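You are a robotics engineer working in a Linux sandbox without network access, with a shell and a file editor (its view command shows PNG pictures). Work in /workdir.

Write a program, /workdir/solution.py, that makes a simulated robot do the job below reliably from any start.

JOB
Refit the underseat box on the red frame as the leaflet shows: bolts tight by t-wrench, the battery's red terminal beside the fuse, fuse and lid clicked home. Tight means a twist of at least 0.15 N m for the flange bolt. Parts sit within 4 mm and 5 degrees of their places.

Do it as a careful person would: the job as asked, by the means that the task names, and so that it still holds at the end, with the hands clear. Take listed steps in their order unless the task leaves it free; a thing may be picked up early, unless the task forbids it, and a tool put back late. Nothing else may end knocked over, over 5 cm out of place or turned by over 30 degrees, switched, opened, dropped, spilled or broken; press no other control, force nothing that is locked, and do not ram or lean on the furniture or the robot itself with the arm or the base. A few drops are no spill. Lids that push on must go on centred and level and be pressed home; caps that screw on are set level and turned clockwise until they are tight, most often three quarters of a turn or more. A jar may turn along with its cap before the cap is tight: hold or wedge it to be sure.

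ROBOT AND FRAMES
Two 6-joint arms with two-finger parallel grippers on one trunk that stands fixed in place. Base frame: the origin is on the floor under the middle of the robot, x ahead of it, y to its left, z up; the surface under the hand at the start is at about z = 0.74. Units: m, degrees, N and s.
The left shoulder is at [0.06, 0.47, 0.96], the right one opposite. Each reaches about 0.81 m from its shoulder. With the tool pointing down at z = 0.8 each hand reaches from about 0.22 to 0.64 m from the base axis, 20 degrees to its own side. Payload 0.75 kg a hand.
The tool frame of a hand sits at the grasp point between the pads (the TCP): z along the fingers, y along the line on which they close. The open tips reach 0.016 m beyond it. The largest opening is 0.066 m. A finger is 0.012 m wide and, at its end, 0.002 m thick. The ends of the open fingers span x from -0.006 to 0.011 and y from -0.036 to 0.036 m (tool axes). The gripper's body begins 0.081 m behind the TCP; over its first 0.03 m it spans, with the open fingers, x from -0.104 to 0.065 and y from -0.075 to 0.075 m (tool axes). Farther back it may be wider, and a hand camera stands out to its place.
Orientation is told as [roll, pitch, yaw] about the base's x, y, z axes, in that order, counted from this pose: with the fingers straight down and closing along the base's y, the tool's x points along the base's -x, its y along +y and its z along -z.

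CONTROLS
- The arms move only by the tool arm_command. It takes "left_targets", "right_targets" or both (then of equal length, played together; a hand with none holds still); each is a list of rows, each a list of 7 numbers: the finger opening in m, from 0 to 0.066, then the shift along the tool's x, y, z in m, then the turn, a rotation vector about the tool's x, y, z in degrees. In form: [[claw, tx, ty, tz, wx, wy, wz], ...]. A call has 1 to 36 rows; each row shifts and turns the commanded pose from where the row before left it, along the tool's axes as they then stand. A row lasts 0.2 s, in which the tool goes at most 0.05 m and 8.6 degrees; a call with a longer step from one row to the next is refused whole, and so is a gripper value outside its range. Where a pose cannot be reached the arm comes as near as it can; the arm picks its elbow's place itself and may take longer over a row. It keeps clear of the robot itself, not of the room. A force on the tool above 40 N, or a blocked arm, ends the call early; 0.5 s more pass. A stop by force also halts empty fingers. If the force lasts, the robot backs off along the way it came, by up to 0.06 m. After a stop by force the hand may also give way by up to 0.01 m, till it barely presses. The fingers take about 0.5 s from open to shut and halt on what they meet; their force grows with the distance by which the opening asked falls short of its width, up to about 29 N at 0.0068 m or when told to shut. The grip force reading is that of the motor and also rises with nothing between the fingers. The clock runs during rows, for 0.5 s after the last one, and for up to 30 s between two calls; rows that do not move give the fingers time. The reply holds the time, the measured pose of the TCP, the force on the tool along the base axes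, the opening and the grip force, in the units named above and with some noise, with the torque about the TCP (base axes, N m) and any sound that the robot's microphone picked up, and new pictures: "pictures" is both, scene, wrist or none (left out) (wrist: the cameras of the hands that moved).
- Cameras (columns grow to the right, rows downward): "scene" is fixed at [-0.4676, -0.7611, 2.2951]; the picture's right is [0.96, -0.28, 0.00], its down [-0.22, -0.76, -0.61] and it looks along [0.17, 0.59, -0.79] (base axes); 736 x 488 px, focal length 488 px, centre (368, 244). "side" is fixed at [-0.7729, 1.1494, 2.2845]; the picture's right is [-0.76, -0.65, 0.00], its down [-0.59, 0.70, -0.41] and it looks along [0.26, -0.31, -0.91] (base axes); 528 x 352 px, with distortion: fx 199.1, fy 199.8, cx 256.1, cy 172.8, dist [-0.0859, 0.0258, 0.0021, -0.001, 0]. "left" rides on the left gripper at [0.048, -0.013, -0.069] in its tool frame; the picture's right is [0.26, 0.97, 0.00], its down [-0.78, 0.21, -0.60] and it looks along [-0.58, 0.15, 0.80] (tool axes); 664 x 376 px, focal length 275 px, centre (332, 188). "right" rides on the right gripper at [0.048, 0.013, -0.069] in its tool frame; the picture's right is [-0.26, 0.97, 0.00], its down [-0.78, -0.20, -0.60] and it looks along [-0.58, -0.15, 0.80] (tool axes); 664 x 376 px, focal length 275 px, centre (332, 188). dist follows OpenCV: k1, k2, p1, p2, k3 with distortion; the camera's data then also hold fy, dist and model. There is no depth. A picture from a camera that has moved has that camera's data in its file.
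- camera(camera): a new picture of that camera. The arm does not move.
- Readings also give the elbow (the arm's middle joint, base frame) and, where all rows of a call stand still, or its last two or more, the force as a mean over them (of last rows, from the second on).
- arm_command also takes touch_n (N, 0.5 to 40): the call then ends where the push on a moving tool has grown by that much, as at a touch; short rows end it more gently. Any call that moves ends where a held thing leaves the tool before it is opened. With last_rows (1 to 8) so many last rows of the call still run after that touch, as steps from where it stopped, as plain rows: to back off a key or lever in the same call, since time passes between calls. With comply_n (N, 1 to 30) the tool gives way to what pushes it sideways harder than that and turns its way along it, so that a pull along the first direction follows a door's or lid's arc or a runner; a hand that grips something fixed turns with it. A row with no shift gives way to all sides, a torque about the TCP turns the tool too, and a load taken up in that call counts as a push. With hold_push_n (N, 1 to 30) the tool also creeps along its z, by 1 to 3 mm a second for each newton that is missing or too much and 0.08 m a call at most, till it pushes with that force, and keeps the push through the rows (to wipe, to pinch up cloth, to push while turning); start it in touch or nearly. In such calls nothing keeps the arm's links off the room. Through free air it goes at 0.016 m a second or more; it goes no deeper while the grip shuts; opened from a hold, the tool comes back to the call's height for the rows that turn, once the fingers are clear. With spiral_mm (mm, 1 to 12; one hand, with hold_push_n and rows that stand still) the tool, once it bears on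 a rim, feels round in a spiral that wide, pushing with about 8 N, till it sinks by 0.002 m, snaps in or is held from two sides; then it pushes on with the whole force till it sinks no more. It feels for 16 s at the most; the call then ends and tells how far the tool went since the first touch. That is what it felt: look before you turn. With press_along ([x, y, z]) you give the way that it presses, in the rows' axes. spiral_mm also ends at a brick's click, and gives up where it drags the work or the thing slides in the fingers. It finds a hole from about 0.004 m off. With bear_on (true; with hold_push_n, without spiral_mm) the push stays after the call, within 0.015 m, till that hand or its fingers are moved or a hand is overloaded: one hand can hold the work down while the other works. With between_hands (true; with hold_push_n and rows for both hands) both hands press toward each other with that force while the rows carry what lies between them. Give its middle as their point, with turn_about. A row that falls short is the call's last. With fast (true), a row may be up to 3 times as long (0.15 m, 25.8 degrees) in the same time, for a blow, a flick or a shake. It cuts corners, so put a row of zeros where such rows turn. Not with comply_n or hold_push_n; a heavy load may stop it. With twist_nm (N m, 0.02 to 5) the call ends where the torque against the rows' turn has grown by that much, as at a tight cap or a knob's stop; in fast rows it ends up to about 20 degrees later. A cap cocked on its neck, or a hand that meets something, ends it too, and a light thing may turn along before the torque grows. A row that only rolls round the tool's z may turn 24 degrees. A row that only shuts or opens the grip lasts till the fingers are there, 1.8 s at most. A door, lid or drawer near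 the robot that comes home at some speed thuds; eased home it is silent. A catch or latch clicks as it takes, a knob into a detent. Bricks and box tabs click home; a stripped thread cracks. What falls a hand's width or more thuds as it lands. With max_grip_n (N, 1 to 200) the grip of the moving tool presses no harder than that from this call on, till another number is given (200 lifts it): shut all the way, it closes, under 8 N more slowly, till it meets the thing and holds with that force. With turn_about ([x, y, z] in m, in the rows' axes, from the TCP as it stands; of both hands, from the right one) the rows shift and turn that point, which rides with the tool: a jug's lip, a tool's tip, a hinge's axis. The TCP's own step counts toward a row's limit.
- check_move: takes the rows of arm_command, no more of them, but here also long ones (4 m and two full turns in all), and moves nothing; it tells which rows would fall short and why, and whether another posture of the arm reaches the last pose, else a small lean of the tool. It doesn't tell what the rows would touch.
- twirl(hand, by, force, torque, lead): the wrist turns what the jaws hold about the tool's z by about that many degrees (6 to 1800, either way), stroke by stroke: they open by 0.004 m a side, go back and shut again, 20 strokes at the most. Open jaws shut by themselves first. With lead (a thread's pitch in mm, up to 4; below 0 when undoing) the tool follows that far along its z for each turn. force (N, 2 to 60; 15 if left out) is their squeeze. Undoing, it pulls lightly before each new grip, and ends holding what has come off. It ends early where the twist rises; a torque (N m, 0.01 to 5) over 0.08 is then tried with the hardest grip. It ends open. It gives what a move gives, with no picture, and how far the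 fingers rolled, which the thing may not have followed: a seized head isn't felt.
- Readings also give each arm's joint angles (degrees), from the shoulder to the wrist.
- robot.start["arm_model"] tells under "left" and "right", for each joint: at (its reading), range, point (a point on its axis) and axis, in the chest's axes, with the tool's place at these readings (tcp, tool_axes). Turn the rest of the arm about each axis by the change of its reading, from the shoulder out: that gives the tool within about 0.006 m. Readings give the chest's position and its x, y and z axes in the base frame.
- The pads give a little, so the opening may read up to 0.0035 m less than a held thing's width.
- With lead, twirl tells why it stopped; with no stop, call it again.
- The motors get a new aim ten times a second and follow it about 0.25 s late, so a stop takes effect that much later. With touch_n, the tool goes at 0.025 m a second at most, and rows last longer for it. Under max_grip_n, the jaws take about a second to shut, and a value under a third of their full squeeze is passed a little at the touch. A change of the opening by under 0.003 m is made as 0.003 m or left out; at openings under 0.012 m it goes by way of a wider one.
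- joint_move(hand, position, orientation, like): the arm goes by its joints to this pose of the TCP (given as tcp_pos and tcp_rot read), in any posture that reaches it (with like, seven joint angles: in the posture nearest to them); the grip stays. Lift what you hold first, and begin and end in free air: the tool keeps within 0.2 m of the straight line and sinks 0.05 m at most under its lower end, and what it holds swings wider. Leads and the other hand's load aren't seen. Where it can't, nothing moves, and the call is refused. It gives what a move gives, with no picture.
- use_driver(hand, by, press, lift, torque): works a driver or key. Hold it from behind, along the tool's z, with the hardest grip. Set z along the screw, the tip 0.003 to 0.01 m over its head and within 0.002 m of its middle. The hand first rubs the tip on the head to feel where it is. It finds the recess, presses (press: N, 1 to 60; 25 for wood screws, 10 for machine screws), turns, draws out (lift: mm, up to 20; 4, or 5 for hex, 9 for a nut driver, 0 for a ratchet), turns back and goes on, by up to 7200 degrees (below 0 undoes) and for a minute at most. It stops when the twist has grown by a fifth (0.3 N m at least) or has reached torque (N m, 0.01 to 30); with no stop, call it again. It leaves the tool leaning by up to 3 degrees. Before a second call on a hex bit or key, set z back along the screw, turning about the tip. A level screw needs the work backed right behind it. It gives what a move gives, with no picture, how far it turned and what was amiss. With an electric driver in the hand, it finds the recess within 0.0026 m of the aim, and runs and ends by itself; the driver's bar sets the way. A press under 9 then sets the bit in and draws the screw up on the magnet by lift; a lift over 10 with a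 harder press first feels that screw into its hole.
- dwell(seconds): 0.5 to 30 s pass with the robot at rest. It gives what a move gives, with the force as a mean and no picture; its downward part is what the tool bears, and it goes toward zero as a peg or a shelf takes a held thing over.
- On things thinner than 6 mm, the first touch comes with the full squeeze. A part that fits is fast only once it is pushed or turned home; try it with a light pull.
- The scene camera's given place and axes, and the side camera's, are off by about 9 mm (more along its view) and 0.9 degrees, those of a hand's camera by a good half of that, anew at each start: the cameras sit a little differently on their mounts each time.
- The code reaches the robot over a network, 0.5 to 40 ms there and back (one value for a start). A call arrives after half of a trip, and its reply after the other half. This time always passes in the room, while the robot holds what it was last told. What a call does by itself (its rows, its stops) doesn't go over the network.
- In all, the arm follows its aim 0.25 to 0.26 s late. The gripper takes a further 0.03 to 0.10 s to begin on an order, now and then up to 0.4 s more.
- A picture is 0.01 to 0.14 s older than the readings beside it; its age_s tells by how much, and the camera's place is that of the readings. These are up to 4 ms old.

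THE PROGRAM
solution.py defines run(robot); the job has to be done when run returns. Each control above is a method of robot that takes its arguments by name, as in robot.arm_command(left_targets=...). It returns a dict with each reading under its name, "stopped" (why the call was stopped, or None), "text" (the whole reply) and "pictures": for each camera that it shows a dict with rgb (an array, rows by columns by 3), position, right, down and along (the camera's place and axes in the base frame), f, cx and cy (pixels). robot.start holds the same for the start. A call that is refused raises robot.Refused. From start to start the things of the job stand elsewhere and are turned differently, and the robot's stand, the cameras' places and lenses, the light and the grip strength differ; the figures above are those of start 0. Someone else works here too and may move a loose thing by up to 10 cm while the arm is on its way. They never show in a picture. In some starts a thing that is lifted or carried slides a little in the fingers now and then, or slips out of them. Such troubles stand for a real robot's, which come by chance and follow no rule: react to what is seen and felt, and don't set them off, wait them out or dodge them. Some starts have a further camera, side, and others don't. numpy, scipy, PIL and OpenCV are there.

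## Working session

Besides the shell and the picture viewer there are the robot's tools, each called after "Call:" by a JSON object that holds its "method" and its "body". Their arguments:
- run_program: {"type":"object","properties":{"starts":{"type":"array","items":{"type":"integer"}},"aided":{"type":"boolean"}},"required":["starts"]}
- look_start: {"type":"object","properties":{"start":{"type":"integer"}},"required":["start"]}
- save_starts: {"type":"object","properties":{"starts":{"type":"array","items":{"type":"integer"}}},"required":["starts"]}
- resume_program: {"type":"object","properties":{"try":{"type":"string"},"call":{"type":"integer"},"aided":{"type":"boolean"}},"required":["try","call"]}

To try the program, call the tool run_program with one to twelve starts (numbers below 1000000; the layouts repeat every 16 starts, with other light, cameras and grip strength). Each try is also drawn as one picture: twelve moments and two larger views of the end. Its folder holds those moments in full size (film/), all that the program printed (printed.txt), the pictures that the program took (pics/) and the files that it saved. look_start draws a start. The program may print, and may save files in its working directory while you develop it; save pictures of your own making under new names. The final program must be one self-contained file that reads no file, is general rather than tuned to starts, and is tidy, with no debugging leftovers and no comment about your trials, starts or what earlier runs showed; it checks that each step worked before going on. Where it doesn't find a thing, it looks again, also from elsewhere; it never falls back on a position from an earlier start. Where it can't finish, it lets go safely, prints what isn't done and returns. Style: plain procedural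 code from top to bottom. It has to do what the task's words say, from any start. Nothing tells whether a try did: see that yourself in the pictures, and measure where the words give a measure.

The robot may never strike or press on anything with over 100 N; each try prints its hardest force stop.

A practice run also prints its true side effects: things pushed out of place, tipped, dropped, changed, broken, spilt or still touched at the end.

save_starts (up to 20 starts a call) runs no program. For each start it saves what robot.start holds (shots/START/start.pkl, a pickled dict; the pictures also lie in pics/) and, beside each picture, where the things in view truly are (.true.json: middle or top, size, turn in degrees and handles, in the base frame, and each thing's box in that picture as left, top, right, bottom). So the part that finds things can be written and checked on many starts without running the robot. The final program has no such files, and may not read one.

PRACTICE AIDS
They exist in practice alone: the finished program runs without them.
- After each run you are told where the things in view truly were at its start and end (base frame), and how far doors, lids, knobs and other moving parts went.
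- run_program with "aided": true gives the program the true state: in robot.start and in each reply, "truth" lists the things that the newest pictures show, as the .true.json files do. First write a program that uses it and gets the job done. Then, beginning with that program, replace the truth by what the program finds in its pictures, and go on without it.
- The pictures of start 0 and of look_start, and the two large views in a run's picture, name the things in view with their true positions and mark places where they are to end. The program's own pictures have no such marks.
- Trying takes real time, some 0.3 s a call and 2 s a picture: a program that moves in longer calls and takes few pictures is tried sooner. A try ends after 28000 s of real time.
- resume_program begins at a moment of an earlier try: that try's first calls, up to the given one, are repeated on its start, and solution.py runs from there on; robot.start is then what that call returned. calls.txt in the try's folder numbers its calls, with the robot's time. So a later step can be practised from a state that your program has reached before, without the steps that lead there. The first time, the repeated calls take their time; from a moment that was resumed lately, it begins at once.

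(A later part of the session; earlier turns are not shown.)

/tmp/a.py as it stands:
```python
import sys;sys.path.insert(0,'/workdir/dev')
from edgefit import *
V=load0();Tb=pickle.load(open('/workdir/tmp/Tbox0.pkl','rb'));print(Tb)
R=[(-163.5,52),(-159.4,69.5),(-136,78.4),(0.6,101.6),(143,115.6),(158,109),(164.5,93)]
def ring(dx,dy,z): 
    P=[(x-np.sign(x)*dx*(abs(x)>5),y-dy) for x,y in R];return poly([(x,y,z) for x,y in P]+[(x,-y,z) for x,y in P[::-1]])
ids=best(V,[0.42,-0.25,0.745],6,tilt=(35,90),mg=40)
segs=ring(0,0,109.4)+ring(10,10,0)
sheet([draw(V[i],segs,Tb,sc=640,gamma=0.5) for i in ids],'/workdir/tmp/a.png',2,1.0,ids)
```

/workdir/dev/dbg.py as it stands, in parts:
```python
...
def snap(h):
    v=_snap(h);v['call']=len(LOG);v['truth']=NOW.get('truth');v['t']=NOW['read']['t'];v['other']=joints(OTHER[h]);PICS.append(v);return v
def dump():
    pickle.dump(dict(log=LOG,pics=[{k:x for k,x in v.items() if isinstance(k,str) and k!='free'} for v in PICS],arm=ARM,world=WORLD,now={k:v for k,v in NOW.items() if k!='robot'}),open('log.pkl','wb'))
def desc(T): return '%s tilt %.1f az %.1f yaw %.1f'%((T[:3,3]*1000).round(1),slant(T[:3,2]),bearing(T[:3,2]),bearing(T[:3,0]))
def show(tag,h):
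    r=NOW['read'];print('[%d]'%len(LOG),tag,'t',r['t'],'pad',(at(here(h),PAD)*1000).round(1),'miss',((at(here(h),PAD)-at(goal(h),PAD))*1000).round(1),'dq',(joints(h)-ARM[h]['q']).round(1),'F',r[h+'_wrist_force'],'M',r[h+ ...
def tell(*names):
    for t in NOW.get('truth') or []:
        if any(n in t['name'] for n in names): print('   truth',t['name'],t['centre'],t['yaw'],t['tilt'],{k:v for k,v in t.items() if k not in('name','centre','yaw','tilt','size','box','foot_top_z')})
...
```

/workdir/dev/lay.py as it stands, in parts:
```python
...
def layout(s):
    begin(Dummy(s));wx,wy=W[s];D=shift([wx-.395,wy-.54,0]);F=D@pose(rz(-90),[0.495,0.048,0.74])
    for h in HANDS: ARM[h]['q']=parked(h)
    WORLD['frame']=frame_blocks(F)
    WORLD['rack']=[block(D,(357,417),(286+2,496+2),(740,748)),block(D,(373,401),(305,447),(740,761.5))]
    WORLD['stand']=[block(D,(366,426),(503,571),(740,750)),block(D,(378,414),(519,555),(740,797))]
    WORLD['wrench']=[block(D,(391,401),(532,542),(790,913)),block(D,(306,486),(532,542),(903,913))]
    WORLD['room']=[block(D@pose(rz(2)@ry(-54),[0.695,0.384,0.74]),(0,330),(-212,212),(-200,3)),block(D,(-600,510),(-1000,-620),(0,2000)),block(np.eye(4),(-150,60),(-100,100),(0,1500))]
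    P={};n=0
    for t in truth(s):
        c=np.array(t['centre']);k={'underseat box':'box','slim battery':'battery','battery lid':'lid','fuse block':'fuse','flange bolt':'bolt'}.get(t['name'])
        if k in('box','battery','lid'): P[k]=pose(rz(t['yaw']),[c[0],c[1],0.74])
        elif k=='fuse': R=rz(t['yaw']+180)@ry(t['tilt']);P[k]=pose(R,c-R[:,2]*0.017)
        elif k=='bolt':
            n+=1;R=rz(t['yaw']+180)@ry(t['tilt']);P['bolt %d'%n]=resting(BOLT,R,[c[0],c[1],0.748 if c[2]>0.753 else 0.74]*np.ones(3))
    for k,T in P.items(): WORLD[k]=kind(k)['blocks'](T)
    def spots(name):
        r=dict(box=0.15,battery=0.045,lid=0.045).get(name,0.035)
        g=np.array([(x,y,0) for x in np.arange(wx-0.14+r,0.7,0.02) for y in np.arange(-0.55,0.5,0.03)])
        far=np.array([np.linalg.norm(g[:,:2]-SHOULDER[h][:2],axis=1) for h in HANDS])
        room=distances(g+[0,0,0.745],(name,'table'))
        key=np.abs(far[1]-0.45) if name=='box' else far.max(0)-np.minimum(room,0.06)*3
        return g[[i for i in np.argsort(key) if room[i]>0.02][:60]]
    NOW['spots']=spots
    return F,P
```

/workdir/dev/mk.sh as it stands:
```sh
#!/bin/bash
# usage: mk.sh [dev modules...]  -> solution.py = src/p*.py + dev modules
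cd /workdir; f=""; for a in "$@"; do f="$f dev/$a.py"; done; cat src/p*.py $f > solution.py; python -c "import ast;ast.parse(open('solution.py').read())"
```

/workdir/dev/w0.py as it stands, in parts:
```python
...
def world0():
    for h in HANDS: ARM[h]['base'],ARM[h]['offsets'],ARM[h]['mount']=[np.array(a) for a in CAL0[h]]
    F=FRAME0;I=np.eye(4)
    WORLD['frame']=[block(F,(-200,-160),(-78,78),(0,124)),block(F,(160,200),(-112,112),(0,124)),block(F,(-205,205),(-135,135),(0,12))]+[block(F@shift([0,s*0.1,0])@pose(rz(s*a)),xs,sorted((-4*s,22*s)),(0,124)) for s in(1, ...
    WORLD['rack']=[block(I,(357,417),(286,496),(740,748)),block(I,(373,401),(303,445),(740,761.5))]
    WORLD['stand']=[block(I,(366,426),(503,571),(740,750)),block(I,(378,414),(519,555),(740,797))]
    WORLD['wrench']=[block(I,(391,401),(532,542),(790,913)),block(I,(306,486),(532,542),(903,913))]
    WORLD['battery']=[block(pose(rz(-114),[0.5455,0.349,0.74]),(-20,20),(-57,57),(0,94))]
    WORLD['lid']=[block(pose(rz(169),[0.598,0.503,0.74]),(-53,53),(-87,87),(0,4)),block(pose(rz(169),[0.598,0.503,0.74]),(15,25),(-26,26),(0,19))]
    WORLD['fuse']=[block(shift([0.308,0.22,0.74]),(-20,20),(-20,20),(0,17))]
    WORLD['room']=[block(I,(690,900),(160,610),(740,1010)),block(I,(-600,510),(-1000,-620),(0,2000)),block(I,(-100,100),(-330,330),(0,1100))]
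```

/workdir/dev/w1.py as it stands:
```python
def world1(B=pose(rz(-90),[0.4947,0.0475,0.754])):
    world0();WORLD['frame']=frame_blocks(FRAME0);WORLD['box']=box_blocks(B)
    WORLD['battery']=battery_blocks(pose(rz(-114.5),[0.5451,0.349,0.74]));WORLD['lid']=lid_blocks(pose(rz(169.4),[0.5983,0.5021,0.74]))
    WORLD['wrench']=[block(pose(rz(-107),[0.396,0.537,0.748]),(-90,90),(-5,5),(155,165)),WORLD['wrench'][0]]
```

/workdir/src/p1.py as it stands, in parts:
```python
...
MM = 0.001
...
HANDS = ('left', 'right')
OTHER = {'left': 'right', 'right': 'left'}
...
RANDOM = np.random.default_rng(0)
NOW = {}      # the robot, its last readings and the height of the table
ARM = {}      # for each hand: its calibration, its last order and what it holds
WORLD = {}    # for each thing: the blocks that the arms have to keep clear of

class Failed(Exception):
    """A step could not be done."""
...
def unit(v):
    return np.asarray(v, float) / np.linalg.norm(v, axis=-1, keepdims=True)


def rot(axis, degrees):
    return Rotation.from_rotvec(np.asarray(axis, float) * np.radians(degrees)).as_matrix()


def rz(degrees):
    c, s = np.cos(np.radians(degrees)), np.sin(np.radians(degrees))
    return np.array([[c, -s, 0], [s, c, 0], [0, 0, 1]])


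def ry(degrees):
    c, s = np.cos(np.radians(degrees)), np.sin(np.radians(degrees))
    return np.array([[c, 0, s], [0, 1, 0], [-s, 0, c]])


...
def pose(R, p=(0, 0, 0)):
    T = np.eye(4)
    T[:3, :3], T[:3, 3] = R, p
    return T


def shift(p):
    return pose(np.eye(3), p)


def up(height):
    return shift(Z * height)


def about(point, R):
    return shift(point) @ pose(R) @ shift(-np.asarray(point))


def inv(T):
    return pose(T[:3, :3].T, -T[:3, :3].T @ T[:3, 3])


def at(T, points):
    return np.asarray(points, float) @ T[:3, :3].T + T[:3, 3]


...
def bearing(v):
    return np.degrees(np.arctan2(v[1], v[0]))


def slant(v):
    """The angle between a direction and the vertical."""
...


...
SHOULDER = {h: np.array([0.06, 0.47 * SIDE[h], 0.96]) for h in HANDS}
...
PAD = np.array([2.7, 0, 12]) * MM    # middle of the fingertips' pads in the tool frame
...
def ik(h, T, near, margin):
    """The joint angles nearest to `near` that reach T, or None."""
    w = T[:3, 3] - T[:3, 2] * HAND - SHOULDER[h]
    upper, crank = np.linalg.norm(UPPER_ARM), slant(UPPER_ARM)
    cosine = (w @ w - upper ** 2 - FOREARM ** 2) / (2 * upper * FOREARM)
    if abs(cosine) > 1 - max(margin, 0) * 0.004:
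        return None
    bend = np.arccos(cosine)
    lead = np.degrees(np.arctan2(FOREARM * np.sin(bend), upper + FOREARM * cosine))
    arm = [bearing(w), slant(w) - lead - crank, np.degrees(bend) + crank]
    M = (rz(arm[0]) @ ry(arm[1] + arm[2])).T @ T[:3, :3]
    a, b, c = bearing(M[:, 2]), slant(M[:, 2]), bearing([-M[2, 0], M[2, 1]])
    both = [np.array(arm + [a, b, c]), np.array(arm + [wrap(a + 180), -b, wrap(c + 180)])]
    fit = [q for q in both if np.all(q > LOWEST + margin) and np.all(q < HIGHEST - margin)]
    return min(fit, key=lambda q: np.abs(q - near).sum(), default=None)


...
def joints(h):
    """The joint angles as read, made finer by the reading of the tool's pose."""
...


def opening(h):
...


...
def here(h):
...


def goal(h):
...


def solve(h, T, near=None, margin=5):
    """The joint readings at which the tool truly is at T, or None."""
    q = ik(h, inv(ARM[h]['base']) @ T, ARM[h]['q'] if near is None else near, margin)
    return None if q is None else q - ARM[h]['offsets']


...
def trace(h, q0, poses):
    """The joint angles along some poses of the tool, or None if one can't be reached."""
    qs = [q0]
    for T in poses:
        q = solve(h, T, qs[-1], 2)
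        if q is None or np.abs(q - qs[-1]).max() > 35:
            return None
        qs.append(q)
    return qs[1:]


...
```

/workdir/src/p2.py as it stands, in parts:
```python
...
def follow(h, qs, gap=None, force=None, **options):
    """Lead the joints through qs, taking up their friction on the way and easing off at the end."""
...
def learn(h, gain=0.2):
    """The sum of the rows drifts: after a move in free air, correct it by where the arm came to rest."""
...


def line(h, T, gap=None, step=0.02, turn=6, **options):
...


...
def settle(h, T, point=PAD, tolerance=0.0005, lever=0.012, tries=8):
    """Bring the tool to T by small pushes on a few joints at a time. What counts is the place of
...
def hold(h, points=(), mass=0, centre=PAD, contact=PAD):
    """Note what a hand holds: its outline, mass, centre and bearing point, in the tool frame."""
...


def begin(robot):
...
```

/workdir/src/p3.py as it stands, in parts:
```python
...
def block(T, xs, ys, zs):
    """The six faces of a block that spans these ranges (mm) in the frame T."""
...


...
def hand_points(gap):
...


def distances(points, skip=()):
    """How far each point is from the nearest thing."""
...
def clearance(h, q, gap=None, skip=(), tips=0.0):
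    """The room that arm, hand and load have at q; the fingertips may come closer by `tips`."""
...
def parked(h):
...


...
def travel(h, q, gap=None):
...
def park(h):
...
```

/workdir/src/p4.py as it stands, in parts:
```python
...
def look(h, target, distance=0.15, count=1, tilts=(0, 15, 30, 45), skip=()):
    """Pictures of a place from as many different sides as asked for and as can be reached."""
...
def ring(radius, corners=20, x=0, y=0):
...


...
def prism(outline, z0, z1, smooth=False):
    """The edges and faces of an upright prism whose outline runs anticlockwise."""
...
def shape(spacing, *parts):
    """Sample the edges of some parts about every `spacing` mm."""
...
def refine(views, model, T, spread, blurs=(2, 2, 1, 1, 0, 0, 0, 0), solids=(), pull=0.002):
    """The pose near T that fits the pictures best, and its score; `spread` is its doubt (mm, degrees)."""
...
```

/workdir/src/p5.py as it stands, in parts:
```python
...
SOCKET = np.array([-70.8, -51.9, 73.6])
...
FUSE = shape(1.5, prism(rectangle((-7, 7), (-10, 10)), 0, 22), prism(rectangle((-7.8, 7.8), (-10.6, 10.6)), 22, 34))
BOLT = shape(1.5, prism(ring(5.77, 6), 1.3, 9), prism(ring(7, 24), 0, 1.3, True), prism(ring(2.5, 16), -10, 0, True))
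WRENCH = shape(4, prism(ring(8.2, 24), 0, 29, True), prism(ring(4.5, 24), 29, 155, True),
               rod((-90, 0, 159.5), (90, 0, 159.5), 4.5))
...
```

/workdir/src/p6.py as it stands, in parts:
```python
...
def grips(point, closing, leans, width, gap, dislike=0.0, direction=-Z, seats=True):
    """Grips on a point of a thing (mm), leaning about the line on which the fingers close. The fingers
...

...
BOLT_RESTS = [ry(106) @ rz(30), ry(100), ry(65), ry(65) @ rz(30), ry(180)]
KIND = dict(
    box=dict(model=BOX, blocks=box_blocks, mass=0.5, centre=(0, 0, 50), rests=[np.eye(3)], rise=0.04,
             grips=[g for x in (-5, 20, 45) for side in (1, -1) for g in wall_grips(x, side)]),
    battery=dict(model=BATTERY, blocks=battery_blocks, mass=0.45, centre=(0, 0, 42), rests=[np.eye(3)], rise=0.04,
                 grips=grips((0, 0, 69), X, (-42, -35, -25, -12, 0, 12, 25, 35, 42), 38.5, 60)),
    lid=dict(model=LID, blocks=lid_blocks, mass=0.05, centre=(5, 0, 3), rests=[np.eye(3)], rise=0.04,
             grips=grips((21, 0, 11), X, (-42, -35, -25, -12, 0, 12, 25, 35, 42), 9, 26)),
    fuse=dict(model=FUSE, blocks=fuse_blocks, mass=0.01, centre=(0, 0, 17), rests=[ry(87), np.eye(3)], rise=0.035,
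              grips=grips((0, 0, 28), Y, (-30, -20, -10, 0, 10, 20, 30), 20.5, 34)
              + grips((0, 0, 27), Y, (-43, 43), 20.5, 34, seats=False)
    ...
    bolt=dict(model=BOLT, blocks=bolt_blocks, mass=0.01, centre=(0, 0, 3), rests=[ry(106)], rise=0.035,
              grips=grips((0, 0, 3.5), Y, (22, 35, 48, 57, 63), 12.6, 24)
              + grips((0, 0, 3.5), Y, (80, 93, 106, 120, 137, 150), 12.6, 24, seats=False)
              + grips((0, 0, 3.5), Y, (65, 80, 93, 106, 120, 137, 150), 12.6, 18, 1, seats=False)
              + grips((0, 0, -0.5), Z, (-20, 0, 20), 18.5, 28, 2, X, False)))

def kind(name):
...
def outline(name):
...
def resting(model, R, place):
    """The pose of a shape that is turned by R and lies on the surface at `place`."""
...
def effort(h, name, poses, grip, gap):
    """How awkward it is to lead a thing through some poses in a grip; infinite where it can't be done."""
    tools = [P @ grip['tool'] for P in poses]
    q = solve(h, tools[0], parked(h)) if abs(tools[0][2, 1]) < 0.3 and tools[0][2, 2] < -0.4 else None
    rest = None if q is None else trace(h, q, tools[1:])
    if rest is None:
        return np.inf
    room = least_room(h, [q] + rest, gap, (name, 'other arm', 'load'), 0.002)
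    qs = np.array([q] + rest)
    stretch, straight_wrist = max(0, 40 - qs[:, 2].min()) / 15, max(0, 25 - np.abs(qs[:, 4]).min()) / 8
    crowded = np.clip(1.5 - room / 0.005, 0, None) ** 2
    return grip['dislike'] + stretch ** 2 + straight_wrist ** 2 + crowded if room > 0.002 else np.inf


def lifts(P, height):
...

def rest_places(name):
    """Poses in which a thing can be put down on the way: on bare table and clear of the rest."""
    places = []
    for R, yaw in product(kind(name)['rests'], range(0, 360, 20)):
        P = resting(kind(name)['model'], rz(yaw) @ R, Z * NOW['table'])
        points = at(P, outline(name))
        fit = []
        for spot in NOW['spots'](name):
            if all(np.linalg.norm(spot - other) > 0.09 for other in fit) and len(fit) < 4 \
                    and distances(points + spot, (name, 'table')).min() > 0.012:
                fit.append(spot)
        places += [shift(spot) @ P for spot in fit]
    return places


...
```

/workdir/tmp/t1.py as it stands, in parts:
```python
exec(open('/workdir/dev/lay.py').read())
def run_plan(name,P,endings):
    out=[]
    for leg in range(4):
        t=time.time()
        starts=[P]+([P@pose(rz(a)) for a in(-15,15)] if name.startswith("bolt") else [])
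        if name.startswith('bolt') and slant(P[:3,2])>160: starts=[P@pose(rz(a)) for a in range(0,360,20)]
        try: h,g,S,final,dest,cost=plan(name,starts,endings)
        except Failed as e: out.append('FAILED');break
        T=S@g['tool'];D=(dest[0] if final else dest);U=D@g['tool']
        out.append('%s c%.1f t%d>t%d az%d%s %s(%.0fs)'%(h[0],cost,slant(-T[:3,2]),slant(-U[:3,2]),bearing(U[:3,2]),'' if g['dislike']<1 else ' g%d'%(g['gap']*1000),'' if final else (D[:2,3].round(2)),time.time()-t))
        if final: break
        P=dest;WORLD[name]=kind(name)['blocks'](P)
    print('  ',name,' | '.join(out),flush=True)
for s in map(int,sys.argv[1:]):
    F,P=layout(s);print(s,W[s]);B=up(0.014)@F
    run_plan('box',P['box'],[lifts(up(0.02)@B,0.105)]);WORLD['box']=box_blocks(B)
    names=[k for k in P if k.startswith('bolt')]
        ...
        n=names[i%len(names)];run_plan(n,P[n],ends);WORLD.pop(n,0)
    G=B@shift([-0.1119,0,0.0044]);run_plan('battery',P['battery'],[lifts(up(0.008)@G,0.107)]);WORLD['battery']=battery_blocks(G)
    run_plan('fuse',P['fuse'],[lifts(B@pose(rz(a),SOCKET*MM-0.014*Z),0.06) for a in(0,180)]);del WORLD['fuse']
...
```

```bash
cd /workdir; python - <<'EOF'
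s=open('src/p6.py').read()
s=s[:s.index("def rest_places(name):")]+'''def rest_places(name, near):
    """Poses in which a thing can be put down on the way: on the table and clear of the rest."""
    spots = NOW['spots'][distances(NOW['spots'], (name, 'table')) > 0.025]
    reach = np.array([np.linalg.norm(spots - SHOULDER[h], axis=1) for h in HANDS])
    room = np.minimum(distances(spots + 0.05 * Z, (name, 'table')), 0.09)
    wishes = [reach.max(0), np.linalg.norm(spots - near, axis=1), *np.abs(reach - 0.55)]
    places = []
    for R, yaw in product(kind(name)['rests'], range(0, 360, 20)):
        P = resting(kind(name)['model'], rz(yaw) @ R, np.zeros(3))
        points = at(P, outline(name))
        chosen = []
        for wish in wishes:
            order = np.argsort(wish - 3 * room + 0.2 * wishes[0])[:150]
            spot = next((s for s in spots[order] if distances(points + s, (name, 'table')).min() > 0.008), None)
            if spot is not None and all(np.linalg.norm(spot - other) > 0.05 for other in chosen):
                chosen.append(spot)
        places += [shift(spot) @ P for spot in chosen]
    return places


def efforts(h, name, grip, endings, places):
    """The effort of fitting a thing by each of the endings in a grip, and of having it at each place."""
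    return np.array([effort(h, name, way, grip, grip['width'] + 0.005) if grip['seats'] else np.inf for way in endings]
                    + [effort(h, name, lifts(P, kind(name)['rise']), grip, grip['gap']) for P in places])


def plan(name, P, endings, chance=0.0):
    """How to take a thing at P so that it gets to its place with the least effort, directly or by way of
    places where it is taken anew. Gives the hand, the grip, the tool's pose, those places and what is
    left to do from each. With no endings the thing only has to be put aside."""
    keys = [(h, grip) for h in HANDS for grip in kind(name)['grips']]
    places, n = rest_places(name, P[:3, 3]), len(endings)
    table = np.array([efforts(h, name, grip, endings, places) for h, grip in keys])
    left = np.r_[np.zeros(n), np.full(len(places), np.inf if n else 0)]
    for _ in range(3 if n else 0):
        left[n:] = (table[:, n:] + (table + left).min(1, keepdims=True)).min(0) + 3
    if name.startswith('bolt'):
        P = pose(rz(bearing(P[:3, 2])) @ ry(slant(P[:3, 2])), P[:3, 3])
    spins = range(0, 360, 20) if name.startswith('bolt') and P[2, 2] < -0.9 else [0]
    options = []
    for (k, (h, grip)), spin, (yaw, lean) in product(enumerate(keys), spins, kind(name)['skews']):
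        skew = abs(yaw) / 15 + abs(lean) / 10
        bound = (table[k] + left)[n if skew else 0:].min(initial=np.inf) + skew + RANDOM.uniform(0, chance)
        S = P @ pose(rz(spin))
        T = S @ grip['tool']
        S = about(at(T, PAD), rz(yaw) @ rot(np.cross(Z, T[:3, 1]), lean)) @ S
        options.append((bound, h, dict(grip, seats=grip['seats'] and not skew), S))
    best = (np.inf,)
    for bound, h, grip, S in sorted(options, key=lambda option: option[0]):
        if bound + grip['dislike'] < best[0]:
            total = bound + effort(h, name, lifts(S, kind(name)['rise']), grip, grip['gap'])
            best = min(best, (total, h, grip, S @ grip['tool']), key=lambda b: b[0])
    if np.isinf(best[0]):
        raise Failed('no hand can bring the %s to its place' % name)
    return (*best[1:], places, left)
'''
s=s.replace("""              + grips((0, 0, 3.5), Y, (65, 80, 93, 106, 120, 137, 150), 12.6, 18, 1, seats=False)
""","""              + grips((0, 0, 3.5), Y, (65, 80, 93, 106, 120, 137, 150), 12.6, 19, 1, seats=False)
              + grips((0, 0, -7), Y, (80, 106, 128, 148), 4.3, 12, 1.5, seats=False)
""")
s=s.replace("rests=[np.eye(3)], rise=0.04,\n             grips=[g for","rests=[np.eye(3)], rise=0.04,\n             skews=[(0, 0)], grips=[g for")
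s=s.replace("                 grips=grips((0, 0, 69)","                 skews=LEANS, grips=grips((0, 0, 70)")
s=s.replace("             grips=grips((21, 0, 11)","             skews=LEANS, grips=grips((21, 0, 11)")
s=s.replace("              grips=grips((0, 0, 28)","              skews=SKEWS, grips=grips((0, 0, 28)")
s=s.replace("              grips=grips((0, 0, 3.5), Y, (22","              skews=SKEWS, grips=grips((0, 0, 3.5), Y, (22")
s=s.replace("KIND = dict(","LEANS = list(product([0], (0, -8, 8)))\nSKEWS = list(product((0, -15, 15, -30, 30), (0, -12, 12)))\nKIND = dict(")
open('src/p6.py','w').write(s)
s=open('src/p1.py').read()
s=s.replace("def solve(h, T, near=None, margin=5):","def solve(h, T, near=None, margin=3):").replace("q = solve(h, T, qs[-1], 2)","q = solve(h, T, qs[-1], 1.5)")
s=s.replace("if abs(cosine) > 1 - max(margin, 0) * 0.004:","if abs(cosine) > 1 - max(margin, 0) * 0.006:")
open('src/p1.py','w').write(s)
s=open('dev/lay.py').read()
a=s.index("    def spots(name)");b=s.index("    return F,P")
s=s[:a]+"    NOW['spots']=np.array([(x,y,0.74) for x in np.arange(wx-0.14+0.033,0.75,0.015) for y in np.arange(-0.55,wy+0.05,0.02)])\n"+s[b:]
open('dev/lay.py','w').write(s)
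s=open('tmp/t1.py').read()
a=s.index("def run_plan");b=s.index("for s in map")
s=s[:a]+'''def run_plan(name,P,endings):
    out=[]
    for leg in range(4):
        t=time.time()
        try: h,g,T,places,left=plan(name,P,endings)
        except Failed as e: out.append('FAILED');break
        c=efforts(h,name,g,endings,places)+left;n=c.argmin();final=n<len(endings)
        D=endings[n][0] if final else places[n-len(endings)];U=D@g['tool']
        room=clearance(h,solve(h,up(0.003)@T,parked(h)),g['gap'],(name,'other arm'),0.002)
        out.append('%s c%.1f t%d>t%d az%d r%.0f%s%s %s(%.0fs)'%(h[0],c[n],slant(-T[:3,2]),slant(-U[:3,2]),bearing(U[:3,2]),room*1000,'' if g['dislike']<1 else ' g%d'%(g['gap']*1000),' skew' if abs(T[2,1])>0.1 or abs((inv(P)@T)[:3,1]).max()<0.98 and P[2,2]>-0.9 else '','' if final else (D[:2,3].round(2)),time.time()-t))
        if final: break
        P=D;WORLD[name]=kind(name)['blocks'](P)
        if not endings: break
    print('  ',name,' | '.join(out),flush=True);return P
'''+s[b:]
s=s.replace("    run_plan('box'","    if s==13: P['fuse']=run_plan('fuse',P['fuse'],[])\n    run_plan('box'").replace("up(0.008)@G,0.107","up(0.015)@G,0.1")
open('tmp/t1.py','w').write(s)
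EOF
export OMP_NUM_THREADS=1; (timeout 570 python tmp/t1.py 0 1 2 3 4 5 6 7 > tmp/o1.txt 2>&1 &) ; timeout 570 python tmp/t1.py 8 9 10 11 12 13 14 15 > tmp/o2.txt 2>&1; sleep 5; cat tmp/o1.txt tmp/o2.txt
```

```text
0 (0.395, 0.54)
   box r c0.3 t20>t20 az72 r84 (3s)
   bolt 1 l c5.8 t31>t31 az40 r6 [0.47 0.45](2s) | l c1.1 t43>t63 az29 r6 (2s)
   bolt 2 l c5.6 t19>t13 az140 r6 [0.29 0.47](2s) | l c1.1 t49>t57 az-75 r6 (2s)
   bolt 3 l c5.6 t0>t0 az71 r2 skew [ 0.29 -0.01](2s) | r c1.1 t49>t57 az-14 r6 (2s)
   bolt 1 l c5.8 t11>t0 az71 r5 skew [ 0.29 -0.01](2s) | r c1.2 t49>t57 az105 r6 (2s)
   battery l c0.0 t0>t0 az0 r42 (1s)
   fuse l c4.1 t24>t65 az0 r4 skew [0.29 0.21](2s) | l c0.0 t0>t0 az0 r19 (2s)
   lid l c0.0 t0>t0 az0 r12 (1s)
1 (0.445, 0.39)
   box r c0.2 t4>t4 az-5 r85 (3s)
   bolt 1 l c5.6 t0>t0 az-23 r8 [0.34 0.33](2s) | l c1.1 t49>t57 az-75 r6 (2s)
   bolt 2 l c9.2 t29>t44 az-120 r5 [0.34 0.09](3s) | l c4.5 t49>t57 az-45 r6 (2s)
   bolt 3 l c5.6 t0>t0 az0 r8 [0.34 0.05](2s) | r c1.1 t49>t57 az105 r6 (2s)
   bolt 4 l c5.6 t0>t0 az0 r8 [0.34 0.05](2s) | r c1.1 t49>t57 az90 r6 (2s)
   battery l c4.0 t25>t25 az29 r8 [0.34 0.05](1s) | l c0.5 t42>t42 az0 r9 (1s)
   fuse l c8.1 t6>t2 az80 r5 [ 0.33 -0.03](2s) | l c4.0 t43>t43 az0 r7 [ 0.34 -0.01](2s) | r c0.5 t20>t20 az90 r28 (2s)
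   lid l c4.5 t0>t0 az0 r12 [0.34 0.05](1s) | r c0.5 t35>t35 az0 r3 (1s)
2 (0.445, 0.39)
   box r c1.5 t20>t20 az-83 r84 (4s)
   bolt 1 l c0.7 t30>t35 az-75 r5 (2s)
   bolt 2 l c9.0 t0>t0 az-23 r8 [0.34 0.25](1s) | l c4.5 t49>t57 az-45 r6 (2s)
   bolt 3 l c5.6 t12>t0 az-23 r2 skew [ 0.34 -0.01](2s) | r c1.1 t49>t57 az105 r6 (1s)
   bolt 4 l c5.6 t13>t12 az0 r7 [0.34 0.05](2s) | r c1.1 t49>t57 az90 r6 (2s)
   battery FAILED
   fuse l c4.0 t43>t43 az0 r7 [ 0.34 -0.01](2s) | r c0.5 t20>t20 az90 r28 (2s)
   lid l c1.5 t42>t42 az0 r3 (1s)
3 (0.395, 0.54)
   box r c0.3 t20>t20 az72 r25 (3s)
   bolt 1 l c1.1 t43>t63 az-90 r4 (2s)
   bolt 1 l c1.1 t43>t63 az-60 r4 (2s)
   bolt 1 l c5.6 t0>t0 az71 r8 [ 0.29 -0.01](2s) | r c1.1 t49>t57 az-14 r6 (2s)
   bolt 1 l c5.7 t0>t0 az71 r8 [ 0.29 -0.01](2s) | r c1.2 t49>t57 az105 r6 (1s)
   battery l c0.0 t11>t12 az0 r14 (1s)
   fuse l c4.1 t24>t65 az-80 r4 skew [ 0.29 -0.01](2s) | l c0.0 t0>t0 az0 r14 (1s)
   lid l c0.0 t0>t0 az0 r12 (1s)
4 (0.445, 0.44)
   box r c0.3 t20>t20 az72 r43 (4s)
   bolt 1 l c5.6 t12>t13 az100 r4 [0.34 0.25](2s) | l c1.1 t48>t57 az-75 r6 (2s)
   bolt 2 l c5.7 t5>t0 az-60 r3 [0.53 0.23](2s) | l c1.2 t48>t57 az-60 r6 (2s)
   bolt 3 l c5.6 t0>t0 az-23 r8 [0.34 0.01](2s) | r c1.1 t49>t57 az-14 r6 (2s)
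   bolt 1 l c5.6 t12>t13 az160 r3 [0.34 0.01](2s) | r c1.1 t49>t57 az90 r6 (1s)
   battery l c0.3 t24>t25 az0 r15 (1s)
   fuse l c3.7 t45>t43 az0 r4 skew [ 0.34 -0.01](2s) | l c0.3 t20>t20 az-90 r28 (2s)
   lid l c1.3 t25>t25 az0 r10 (1s)
5 (0.495, 0.49)
   box r c0.4 t20>t20 az72 r84 (4s)
   bolt 1 l c5.6 t5>t0 az-152 r3 skew [ 0.39 -0.01](2s) | l c1.1 t48>t57 az-75 r6 (1s)
   bolt 2 l c5.8 t12>t12 az-100 r5 [0.58 0.27](2s) | l c1.2 t43>t63 az-45 r6 (2s)
   bolt 3 l c5.6 t0>t0 az0 r8 [ 0.39 -0.01](2s) | r c1.1 t49>t57 az-14 r6 (1s)
   bolt 4 l c8.1 t13>t13 az-100 r2 [ 0.39 -0.01](2s) | r c3.4 t43>t62 az74 r6 (1s)
   battery l c0.2 t35>t35 az0 r20 (1s)
   fuse l c5.1 t21>t65 az0 r7 skew [0.39 0.13](2s) | l c0.9 t20>t20 az-90 r28 (2s)
   lid l c1.5 t25>t25 az0 r10 (1s)
6 (0.445, 0.49)
   box r c0.3 t10>t10 az60 r69 (5s)
   bolt 1 l c5.6 t19>t13 az119 r6 [0.34 0.41](2s) | l c1.1 t48>t57 az-90 r6 (2s)
   bolt 2 l c5.7 t29>t44 az80 r5 [0.34 0.27](4s) | l c1.1 t48>t57 az-60 r6 (2s)
   bolt 3 l c5.6 t12>t12 az0 r2 [0.34 0.05](2s) | r c1.1 t49>t57 az105 r6 (2s)
   bolt 4 l c5.6 t17>t12 az0 r3 skew [ 0.34 -0.01](2s) | r c1.1 t49>t57 az90 r6 (2s)
   battery l c0.1 t25>t25 az0 r3 (1s)
   fuse l c7.5 t2>t2 az80 r9 [ 0.33 -0.03](2s) | l c3.4 t43>t43 az0 r7 [ 0.34 -0.01](2s) | l c0.0 t9>t9 az-90 r8 (2s)
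   lid l c3.2 t0>t0 az0 r12 [0.56 0.34](1s) | l c0.1 t25>t25 az0 r10 (1s)
7 (0.395, 0.44)
   box r c0.2 t4>t4 az-5 r85 (4s)
   bolt 1 l c1.2 t43>t63 az-90 r6 (2s)
   bolt 2 l c1.1 t49>t57 az-60 r6 (2s)
   bolt 3 l c5.6 t0>t0 az71 r4 [ 0.29 -0.01](2s) | r c1.1 t49>t57 az-14 r6 (1s)
   bolt 4 l c5.6 t0>t0 az71 r8 [ 0.29 -0.01](2s) | r c1.1 t49>t57 az105 r6 (1s)
   battery l c0.1 t25>t25 az0 r19 (1s)
8 (0.345, 0.49)
   box r c0.2 t4>t4 az-5 r85 (4s)
   bolt 1 l c1.1 t43>t63 az45 r3 (2s)
   bolt 1 l c1.1 t43>t63 az-90 r3 (2s)
   bolt 1 l c5.6 t0>t0 az71 r8 [ 0.24 -0.01](2s) | r c1.1 t49>t57 az15 r6 (1s)
   bolt 1 l c5.6 t0>t0 az71 r8 [ 0.24 -0.01](2s) | r c1.1 t49>t57 az105 r6 (1s)
   battery l c0.0 t0>t0 az0 r23 (1s)
   fuse l c7.4 t28>t28 az180 r8 [0.48 0.29](2s) | l c3.4 t43>t43 az180 r7 [0.46 0.29](2s) | l c0.0 t0>t0 az0 r18 (2s)
   lid l c0.0 t0>t0 az0 r12 (1s)
9 (0.295, 0.39)
   box r c0.2 t4>t4 az-5 r15 (3s)
   bolt 1 l c7.1 t53>t22 az-160 r8 g12 [0.19 0.29](4s) | l c1.1 t49>t57 az15 r6 (2s)
   bolt 2 l c1.1 t8>t57 az-90 r2 (2s)
   bolt 3 l c5.6 t0>t0 az71 r8 [ 0.19 -0.01](2s) | r c1.1 t49>t57 az149 r6 (1s)
   bolt 4 l c5.7 t25>t25 az59 r5 skew [ 0.19 -0.01](2s) | r c1.1 t49>t57 az-30 r6 (1s)
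   battery l c0.0 t12>t12 az0 r11 (1s)
   fuse l c3.4 t43>t43 az100 r7 [0.47 0.43](2s) | l c0.0 t9>t9 az-90 r16 (2s)
   lid l c0.0 t12>t12 az0 r11 (1s)
10 (0.345, 0.39)
   box r c0.2 t4>t4 az-5 r57 (4s)
   bolt 1 l c5.6 t4>t0 az-108 r5 [0.46 0.25](2s) | l c1.1 t48>t56 az29 r6 (2s)
   bolt 2 l c7.2 t9>t15 az-40 r4 g28 skew [ 0.24 -0.01](2s) | l c1.1 t49>t57 az-75 r6 (1s)
   bolt 3 l c5.6 t5>t0 az71 r7 [ 0.24 -0.01](2s) | r c1.1 t49>t57 az120 r6 (1s)
   bolt 4 l c5.7 t32>t44 az-100 r4 [ 0.24 -0.01](3s) | r c1.1 t48>t57 az-30 r6 (1s)
   battery l c0.1 t24>t25 az0 r6 (1s)
   fuse l c3.4 t44>t43 az-100 r7 skew [ 0.24 -0.01](2s) | r c0.0 t0>t0 az0 r26 (2s)
   lid l c3.1 t0>t0 az0 r12 [ 0.24 -0.01](1s) | r c0.0 t12>t12 az0 r11 (1s)
11 (0.395, 0.44)
   box r c0.2 t4>t4 az-5 r85 (5s)
   bolt 1 l c5.6 t54>t13 az180 r3 skew [0.45 0.35](2s) | l c1.1 t49>t57 az-75 r6 (2s)
   bolt 2 l c0.9 t52>t48 az-60 r5 (2s)
   bolt 3 l c5.6 t0>t0 az71 r8 [ 0.29 -0.01](2s) | r c1.1 t49>t57 az-14 r6 (1s)
   bolt 4 l c5.6 t13>t13 az180 r7 [ 0.29 -0.01](2s) | r c1.1 t49>t57 az105 r6 (1s)
   battery l c3.4 t24>t24 az9 r18 [ 0.29 -0.01](1s) | l c0.1 t24>t25 az0 r8 (1s)
   fuse l c4.1 t21>t65 az80 r8 skew [0.29 0.35](2s) | l c0.0 t9>t9 az-90 r16 (2s)
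   lid l c0.1 t25>t25 az0 r10 (1s)
12 (0.445, 0.54)
   box r c0.5 t20>t20 az72 r33 (3s)
   bolt 1 FAILED
   bolt 2 l c5.6 t0>t0 az-152 r8 [0.34 0.05](3s) | l c1.1 t48>t57 az-60 r6 (2s)
   bolt 3 l c6.3 t38>t31 az-100 r3 skew [0.34 0.05](3s) | r c1.1 t48>t57 az0 r6 (2s)
   bolt 4 l c5.7 t0>t0 az0 r8 [ 0.34 -0.01](3s) | r c1.2 t43>t63 az90 r6 (2s)
   battery l c0.0 t12>t12 az0 r21 (2s)
   fuse l c3.4 t43>t43 az0 r7 [ 0.34 -0.01](2s) | l c0.0 t0>t0 az0 r17 (2s)
   lid l c0.0 t12>t12 az0 r11 (1s)
13 (0.395, 0.54)
   fuse l c0.7 t24>t21 az-80 r3 skew [ 0.29 -0.03](2s)
   box r c0.3 t20>t20 az72 r76 (5s)
   bolt 1 l c5.6 t7>t12 az0 r6 skew [0.29 0.09](2s) | l c1.1 t49>t57 az-60 r6 (2s)
   bolt 2 l c5.7 t43>t31 az-140 r3 [0.29 0.35](3s) | l c1.1 t49>t57 az-75 r6 (2s)
   bolt 3 l c5.6 t0>t0 az16 r8 [0.29 0.09](2s) | r c1.1 t49>t57 az-14 r6 (2s)
   bolt 4 l c7.2 t25>t25 az19 r3 g12 [0.29 0.09](2s) | r c1.2 t49>t57 az105 r6 (1s)
   battery l c0.0 t0>t0 az0 r20 (1s)
   fuse l c3.2 t57>t29 az0 r3 [ 0.29 -0.01](1s) | l c0.0 t0>t0 az0 r17 (1s)
   lid l c0.0 t0>t0 az0 r12 (1s)
14 (0.395, 0.34)
   box r c0.2 t4>t4 az-5 r85 (4s)
   bolt 1 l c0.9 t51>t48 az29 r3 (2s)
   bolt 2 l c1.3 t2>t63 az-60 r6 (2s)
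   bolt 3 l c5.6 t0>t0 az71 r8 [ 0.29 -0.01](2s) | r c1.1 t49>t57 az0 r6 (1s)
   bolt 4 l c5.6 t19>t13 az-140 r4 [ 0.29 -0.01](1s) | r c1.1 t49>t57 az90 r6 (1s)
   battery l c3.6 t42>t42 az-30 r31 [ 0.29 -0.01](1s) | r c0.1 t25>t25 az0 r18 (1s)
   fuse r c3.4 t43>t43 az0 r7 skew [ 0.29 -0.01](2s) | r c0.0 t0>t0 az0 r19 (1s)
   lid l c3.1 t0>t0 az0 r12 [ 0.29 -0.01](1s) | r c0.0 t12>t12 az0 r9 (1s)
15 (0.395, 0.44)
   box r c0.2 t4>t4 az-5 r26 (4s)
   bolt 1 l c5.6 t0>t0 az-23 r8 [0.29 0.29](2s) | l c1.1 t49>t57 az-75 r6 (2s)
   bolt 2 l c0.9 t15>t48 az-60 r8 (2s)
   bolt 3 l c5.6 t0>t0 az71 r8 [ 0.29 -0.01](2s) | r c1.1 t49>t57 az-14 r6 (1s)
   bolt 4 l c5.6 t18>t13 az-100 r3 skew [ 0.29 -0.01](2s) | r c1.1 t48>t57 az105 r6 (1s)
   battery l c3.3 t12>t11 az9 r9 [ 0.29 -0.01](1s) | l c0.1 t24>t25 az0 r8 (1s)
   fuse r c3.4 t45>t43 az0 r2 skew [ 0.29 -0.01](2s) | l c0.0 t9>t9 az-90 r10 (1s)
   lid l c0.1 t25>t25 az0 r10 (1s)
```

```bash
cd /workdir; python - <<'EOF'
s=open('src/p6.py').read()
s=s.replace("""    crowded = np.clip(1.5 - room / 0.005, 0, None) ** 2
    return grip['dislike'] + stretch ** 2 + straight_wrist ** 2 + crowded if room > 0.002 else np.inf""","""    crowded = max(0, 0.006 - room) / 0.002
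    return grip['dislike'] + stretch ** 2 + straight_wrist ** 2 + crowded ** 2 if room > 0.0005 else np.inf""")
s=s.replace("skew = abs(yaw) / 15 + abs(lean) / 10","skew = abs(yaw) / 8 + abs(lean) / 5")
s=s.replace("(0, -8, 8)","(0, -8, 8, -15, 15)")
s=s.replace("""grips=grips((0, 0, 3.5), Y, (22, 35, 48, 57, 63), 12.6, 24)
              + grips((0, 0, 3.5), Y, (80,""","""grips=grips((0, 0, 3.5), Y, (22, 35, 48, 55, 60, 63), 12.6, 24)[1::2]
              + grips((0, 0, 3.5), Y, (35, 50, 63, 80,""")
s=s.replace("""        options.append((bound, h, dict(grip, seats=grip['seats'] and not skew), S))""","""        options.append((bound, h, dict(grip, seats=grip['seats'] and not skew), S))""")
open('src/p6.py','w').write(s)
EOF
cat > src/p8.py <<'EOF'


# ------------------------------------------------------ taking and putting

def put(name, P):
    """Note where a thing is."""
    PLACE[name] = P
    WORLD[name] = kind(name)['blocks'](P)


def lowest(h, T, gap, name, most=0.003):
    """The tool's pose T, raised just enough for the fingers to stay off what is around."""
    poses = [up(z) @ T for z in np.arange(0, most + 1e-6, 0.0005)]
    return max(poses, key=lambda U: min(distances(at(U, hand_points(gap)), (name,)).min(), 0.0005))


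def pinch(h, T, gap):
    """Lower the tool to T with the fingers open by `gap`, shut them and give their opening."""
    line(h, up(0.008) @ T, gap, step=0.008)
    learn(h)
    settle(h, up(0.008) @ T, tolerance=0.0007, tries=4)
    line(h, T, step=0.003)
    settle(h, T, tolerance=0.001, tries=2)
    return grip(h, 0)


def carry(h, name, I):
    """Note that a hand holds a thing, whose pose in the tool frame is I."""
    K = kind(name)
    hold(h, at(I, outline(name)), K['mass'], at(I, np.array(K['centre']) * MM), I[:3, 3])
    ARM[h].update(thing=name, inside=I)
    WORLD.pop(name, None)


def check_hold(h, how):
    """Make sure that a hand still holds its thing, and see how it sits between the fingers."""
    name = ARM[h]['thing']
    if abs(opening(h) - how['width']) > 0.0015 + 0.2 * how['width'] or opening(h) < 0.001:
        raise Failed('the %s is not in the hand' % name)
    if how['seats']:
        view = snap(h)
        view['camera'] = ARM[h]['mount']
        model = kind(name).get('held', kind(name)['model'])
        I, score = refine([view], model, ARM[h]['inside'], kind(name)['doubt'])
        print('   hold', name, desc(inv(ARM[h]['inside']) @ I), score)
        if score > 0.15:
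            carry(h, name, I)


def take(h, name, how, T):
    """Pick a thing up from where it is known to be, with the tool at T."""
    K, P = kind(name), PLACE[name]
    q = solve(h, up(K['rise']) @ T, solve(h, T, parked(h)), 1.5)
    travel(h, q, next((gap for gap in (0.066, 0.045) if clearance(h, q, gap) > 0.006), how['gap']))
    seen, score = refine([snap(h)], K['model'], P, [1.2, 1.2, 0.3, 0.3, 0.3, K['doubt'][5]], pull=0.005)
    print('   pre', name, desc(seen @ inv(P) @ shift(P[:3, 3]) @ shift(-P[:3, 3])), (seen - P)[:3, 3] * 1000, score)
    if score < 0.12:
        raise Failed('the %s is not where it was' % name)
    T = seen @ inv(P) @ T
    put(name, seen)
    pinch(h, lowest(h, T, how['gap'], name), how['gap'])
    carry(h, name, shift((inv(here(h)) @ T)[:3, 3] * [1, 0, 1]) @ inv(how['tool']))
    line(h, up(K['rise']) @ T, step=0.008)
    check_hold(h, how)


def let_go(h, gap, rise):
    """Open the fingers and raise the hand."""
    hold(h)
    ARM[h]['thing'] = None
    follow(h, [joints(h)], gap)
    line(h, up(rise) @ goal(h), step=0.008)


def put_down(h, how, P):
    name, rise = ARM[h]['thing'], kind(ARM[h]['thing'])['rise']
    T = lowest(h, P @ inv(ARM[h]['inside']), how['gap'], name)
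    PLACE[name] = P
    travel(h, solve(h, up(rise) @ T, solve(h, T, parked(h)), 1.5))
    line(h, T, step=0.005)
    let_go(h, how['gap'], rise)
    put(name, P)


def fetch(name, endings):
    """Get a thing into a hand, in a grip in which it can be fitted; gives the hand, the grip and the ending."""
    for leg in range(5):
        locate(name)
        h, how, T, places, left = plan(name, PLACE[name], endings)
        park(OTHER[h])
        take(h, name, how, T)
        costs = efforts(h, name, dict(how, tool=inv(ARM[h]['inside'])), endings, places) + left
        if np.isinf(costs.min()):
            costs = efforts(h, name, how, endings, places) + left
        if costs.argmin() < len(endings):
            return h, how, endings[costs.argmin()]
        put_down(h, how, places[costs.argmin() - len(endings)])
    raise Failed('the %s could not be brought into a good grip' % name)


def enter(h, P, mouth, entry, play, lever):
    """Lower the held thing toward P until it is `entry` inside an opening whose mouth is `mouth` above P.
    Where it lands on the rim, try again beside that place."""
    I = ARM[h]['inside']
    ahead = unit((P @ inv(I))[:3, 0] * [1, 1, 0])
    beside = np.cross(Z, ahead)
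    for a, b in [(0, 0), (1, 0), (-1, 0), (0, 1), (0, -1), (1, 1), (-1, -1), (1, -1), (-1, 1), (2, 0), (-2, 0)]:
        T = shift((a * ahead + b * beside) * play) @ P @ inv(I)
        line(h, up(mouth + 0.004) @ T, step=0.008)
        learn(h)
        settle(h, up(mouth + 0.003) @ T, I[:3, 3], 0.3 * play + 0.0001, lever, 6)
        line(h, up(mouth - entry) @ T, step=0.003)
        print('   enter', a, b, desc(inv(P) @ here(h) @ I))
        if (here(h) @ I)[2, 3] < P[2, 3] + mouth - entry / 2:
            return shift((here(h) - T)[:3, 3] * [1, 1, 0]) @ T
    raise Failed('the %s does not go in' % ARM[h]['thing'])
EOF
python - <<'EOF'
s=open('/workdir/src/p1.py').read()
s=s.replace("WORLD = {}    #","PLACE = {}    # for each thing: its pose\nWORLD = {}    #")
open('/workdir/src/p1.py','w').write(s)
s=open('/workdir/src/p6.py').read()
s=s.replace("skews=[(0, 0)], grips","doubt=[1, 1, 1, 4, 1, 1], skews=[(0, 0)],\n             grips").replace("                 skews=LEANS, grips=grips((0, 0, 70)","                 doubt=[2, 1, 2, 2, 3, 2], skews=LEANS,\n                 grips=grips((0, 0, 70)")
s=s.replace("             skews=LEANS, grips=grips((21","             doubt=[2, 1, 2, 2, 3, 2], skews=LEANS,\n             grips=grips((21").replace("              skews=SKEWS, grips=grips((0, 0, 28)","              doubt=[1, 0.5, 1, 1, 4, 3], skews=SKEWS,\n              grips=grips((0, 0, 28)").replace("              skews=SKEWS, grips=grips((0, 0, 3.5)","              doubt=[0.7, 0.4, 0.7, 2, 4, 3], skews=SKEWS, held=BOLT_END,\n              grips=grips((0, 0, 3.5)")
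open('/workdir/src/p6.py','w').write(s)
s=open('/workdir/src/p5.py').read()
s=s.replace("WRENCH = shape(4,","BOLT_END = shape(1.5, prism(ring(7, 24), 0, 1.3, True), prism(ring(2.5, 16), -10, 0, True))\nWRENCH = shape(4,")
open('/workdir/src/p5.py','w').write(s)
s=open('/workdir/dev/w0.py').read()
s=s.replace("block(I,(690,900),(160,610),(740,1010))","block(pose(rz(2)@ry(-54),[0.693,0.382,0.74]),(0,330),(-212,212),(-200,3))").replace("block(I,(-100,100),(-330,330),(0,1100))]","block(I,(-150,60),(-100,100),(0,1500))]\n    NOW['spots']=np.array([(x,y,0.74) for x in np.arange(0.288,0.75,0.015) for y in np.arange(-0.55,0.59,0.02)])")
open('/workdir/dev/w0.py','w').write(s)
EOF
cat > dev/e22.py <<'EOF'
def locate(name):
    P=PLACE[name];K=kind(name)
    if name=='fuse' and not NOW.get('first'):
        NOW['first']=1;V=look('left',[0.30,0.19,0.748],0.2,1);t=[t for t in NOW['truth'] if 'fuse' in t['name']][0];print(t)
        c=np.array(t['centre'])-[0,0.003,0];V+=look('left',c,0.12,2,skip=(name,))
        fits=[refine(V,FUSE,pose(R,c-R[:,2]*0.017),[2,2,0.5,1,1,4]) for R in(rz(t['yaw']+a)@ry(87) for a in(0,180))]
        print([(desc(T),s) for T,s in fits]);P=max(fits,key=lambda f:f[1])[0]
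    else:
        V=look('left',at(P,np.array(K['centre'])*MM),0.13 if name=='fuse' else 0.2,2,skip=(name,));P,s=refine(V,K['model'],P,[2,2,0.5,1,1,4]);print(name,desc(P),s)
    put(name,P);tell(name)
def run(robot):
    begin(robot);BX=pose(rz(-90.2),[0.4956,0.0463,0.7538]);world1(BX)
    try:
        h='left';ARM[h]['gap']=0.044;put('battery',BX@shift([-0.1119,0,0.0044]));del WORLD['fuse'];PLACE['fuse']=None
        for i,(x,y,z) in enumerate([(0.4438,0.4712,0.747),(0.389,0.481,0.755),(0.364,0.321,0.755)]): put('bolt %d'%i,shift([x,y,z]))
        ends=[lifts(BX@pose(rz(a),SOCKET*MM-0.014*Z),0.06) for a in(0,180)]
        h,how,way=fetch('fuse',ends);P=up(-0.003)@way[0];I=ARM[h]['inside']
        def st(tag,n='fuse'):
            show(tag,h);print('    thing',desc(inv(P)@here(h)@I));snap(h);snap('right');tell(n)
        travel(h,solve(h,way[-1]@inv(I),solve(h,P@inv(I),parked(h))));check_hold(h,how);I=ARM[h]['inside']
        look('right',P[:3,3]+0.03*Z,0.17,1,tilts=(30,45),skip=('box',))
        T=enter(h,P,0.014,0.006,0.0016,0.015);st('entered')
        for d in(0,4,8,12,16):
            line(h,up(-d*MM)@T,step=0.003);st('d %d'%d)
    finally: dump()
EOF
bash dev/mk.sh dbg c1 w0 w1 e22
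```

```text
(no output)
```

Call:
{"method": "resume_program", "body": {"try": "032_start0", "call": 541, "aided": true}}

```text
start 0: the program crashed; ended at 684 s after 10 calls; force stops 0; side effects: none; picture: runs/033_start0/film.png
truly, at the start (base frame, m): underseat box middle [0.55, -0.319, 0.795], turned -29.0 degrees; slim battery middle [0.544, 0.352, 0.787], turned -114.0 degrees; flange bolt middle [0.442, 0.474, 0.747], turned -140.0 degrees; flange bolt middle [0.388, 0.484, 0.755], turned -108.0 degrees; flange bolt middle [0.429, 0.415, 0.747], turned 37.0 degrees; fuse block middle [0.307, 0.223, 0.748], turned -166.0 degrees; battery lid middle [0.597, 0.506, 0.749], turned 169.0 degrees; short t-wrench middle [0.395, 0.54, 0.83], turned 0.0 degrees; leaflet middle [0.794, 0.387, 0.873], turned -88.0 degrees
truly, at the end (base frame, m): underseat box middle [0.496, 0.05, 0.809], turned -90.0 degrees; slim battery middle [0.496, 0.161, 0.805], turned -90.0 degrees; flange bolt middle [0.388, 0.484, 0.755], turned -108.0 degrees; flange bolt middle [0.363, 0.324, 0.755], turned 79.0 degrees; fuse block middle [0.293, 0.164, 0.748], turned 130.0 degrees; battery lid middle [0.597, 0.506, 0.749], turned 169.0 degrees; spray can middle [0.243, -0.661, 1.037], turned 177.0 degrees; coolant bottle middle [0.382, -0.657, 1.059], turned 176.0 degrees; motor oil bottle middle [0.094, -0.655, 1.059], turned -180.0 degrees; short t-wrench middle [0.395, 0.54, 0.83], turned -107.0 degrees; motor oil bottle middle [-0.044, -0.655, 1.059], turned 177.0 degrees
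{'name': 'fuse block', 'centre': [0.307, 0.223, 0.748], 'size': [0.016, 0.022, 0.034], 'yaw': -166.0, 'tilt': 87, 'foot_top_z': [0.739, 0.757]}
[('[323.  224.8 747.2] tilt 87.0 az -166.3 yaw -170.1', np.float64(0.0869373930064613)), ('[290.3 216.1 747.1] tilt 87.0 az 15.6 yaw 17.7', np.float64(0.08841989635484822))]
   truth fuse block [0.293, 0.164, 0.748] 130.0 87 {}
   pre fuse [ 5.6 -6.4 -0.1] tilt 0.0 az -133.7 yaw 1.2 [ 0.805 -0.528 -0.004] 0.016850989023932127
Traceback (most recent call last):
  File "solution.py", line 1101, in run
    h,how,way=fetch('fuse',ends);P=up(-0.003)@way[0];I=ARM[h]['inside']
              ~~~~~^^^^^^^^^^^^^
  File "solution.py", line 1015, in fetch
    take(h, name, how, T)
    ~~~~^^^^^^^^^^^^^^^^^
  File "solution.py", line 982, in take
    raise Failed('the %s is not where it was' % name)
<run_path>.Failed: the fuse is not where it was
```

```bash
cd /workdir
python - <<'EOF'
s=open('/workdir/dev/e22.py').read()
s=s.replace("V=look('left',[0.30,0.19,0.748],0.2,1);","V=look('left',[0.307,0.22,0.748],0.12,2)[:0];")
open('/workdir/dev/e22.py','w').write(s)
EOF
bash dev/mk.sh dbg c1 w0 w1 e22
```

```text
(no output)
```

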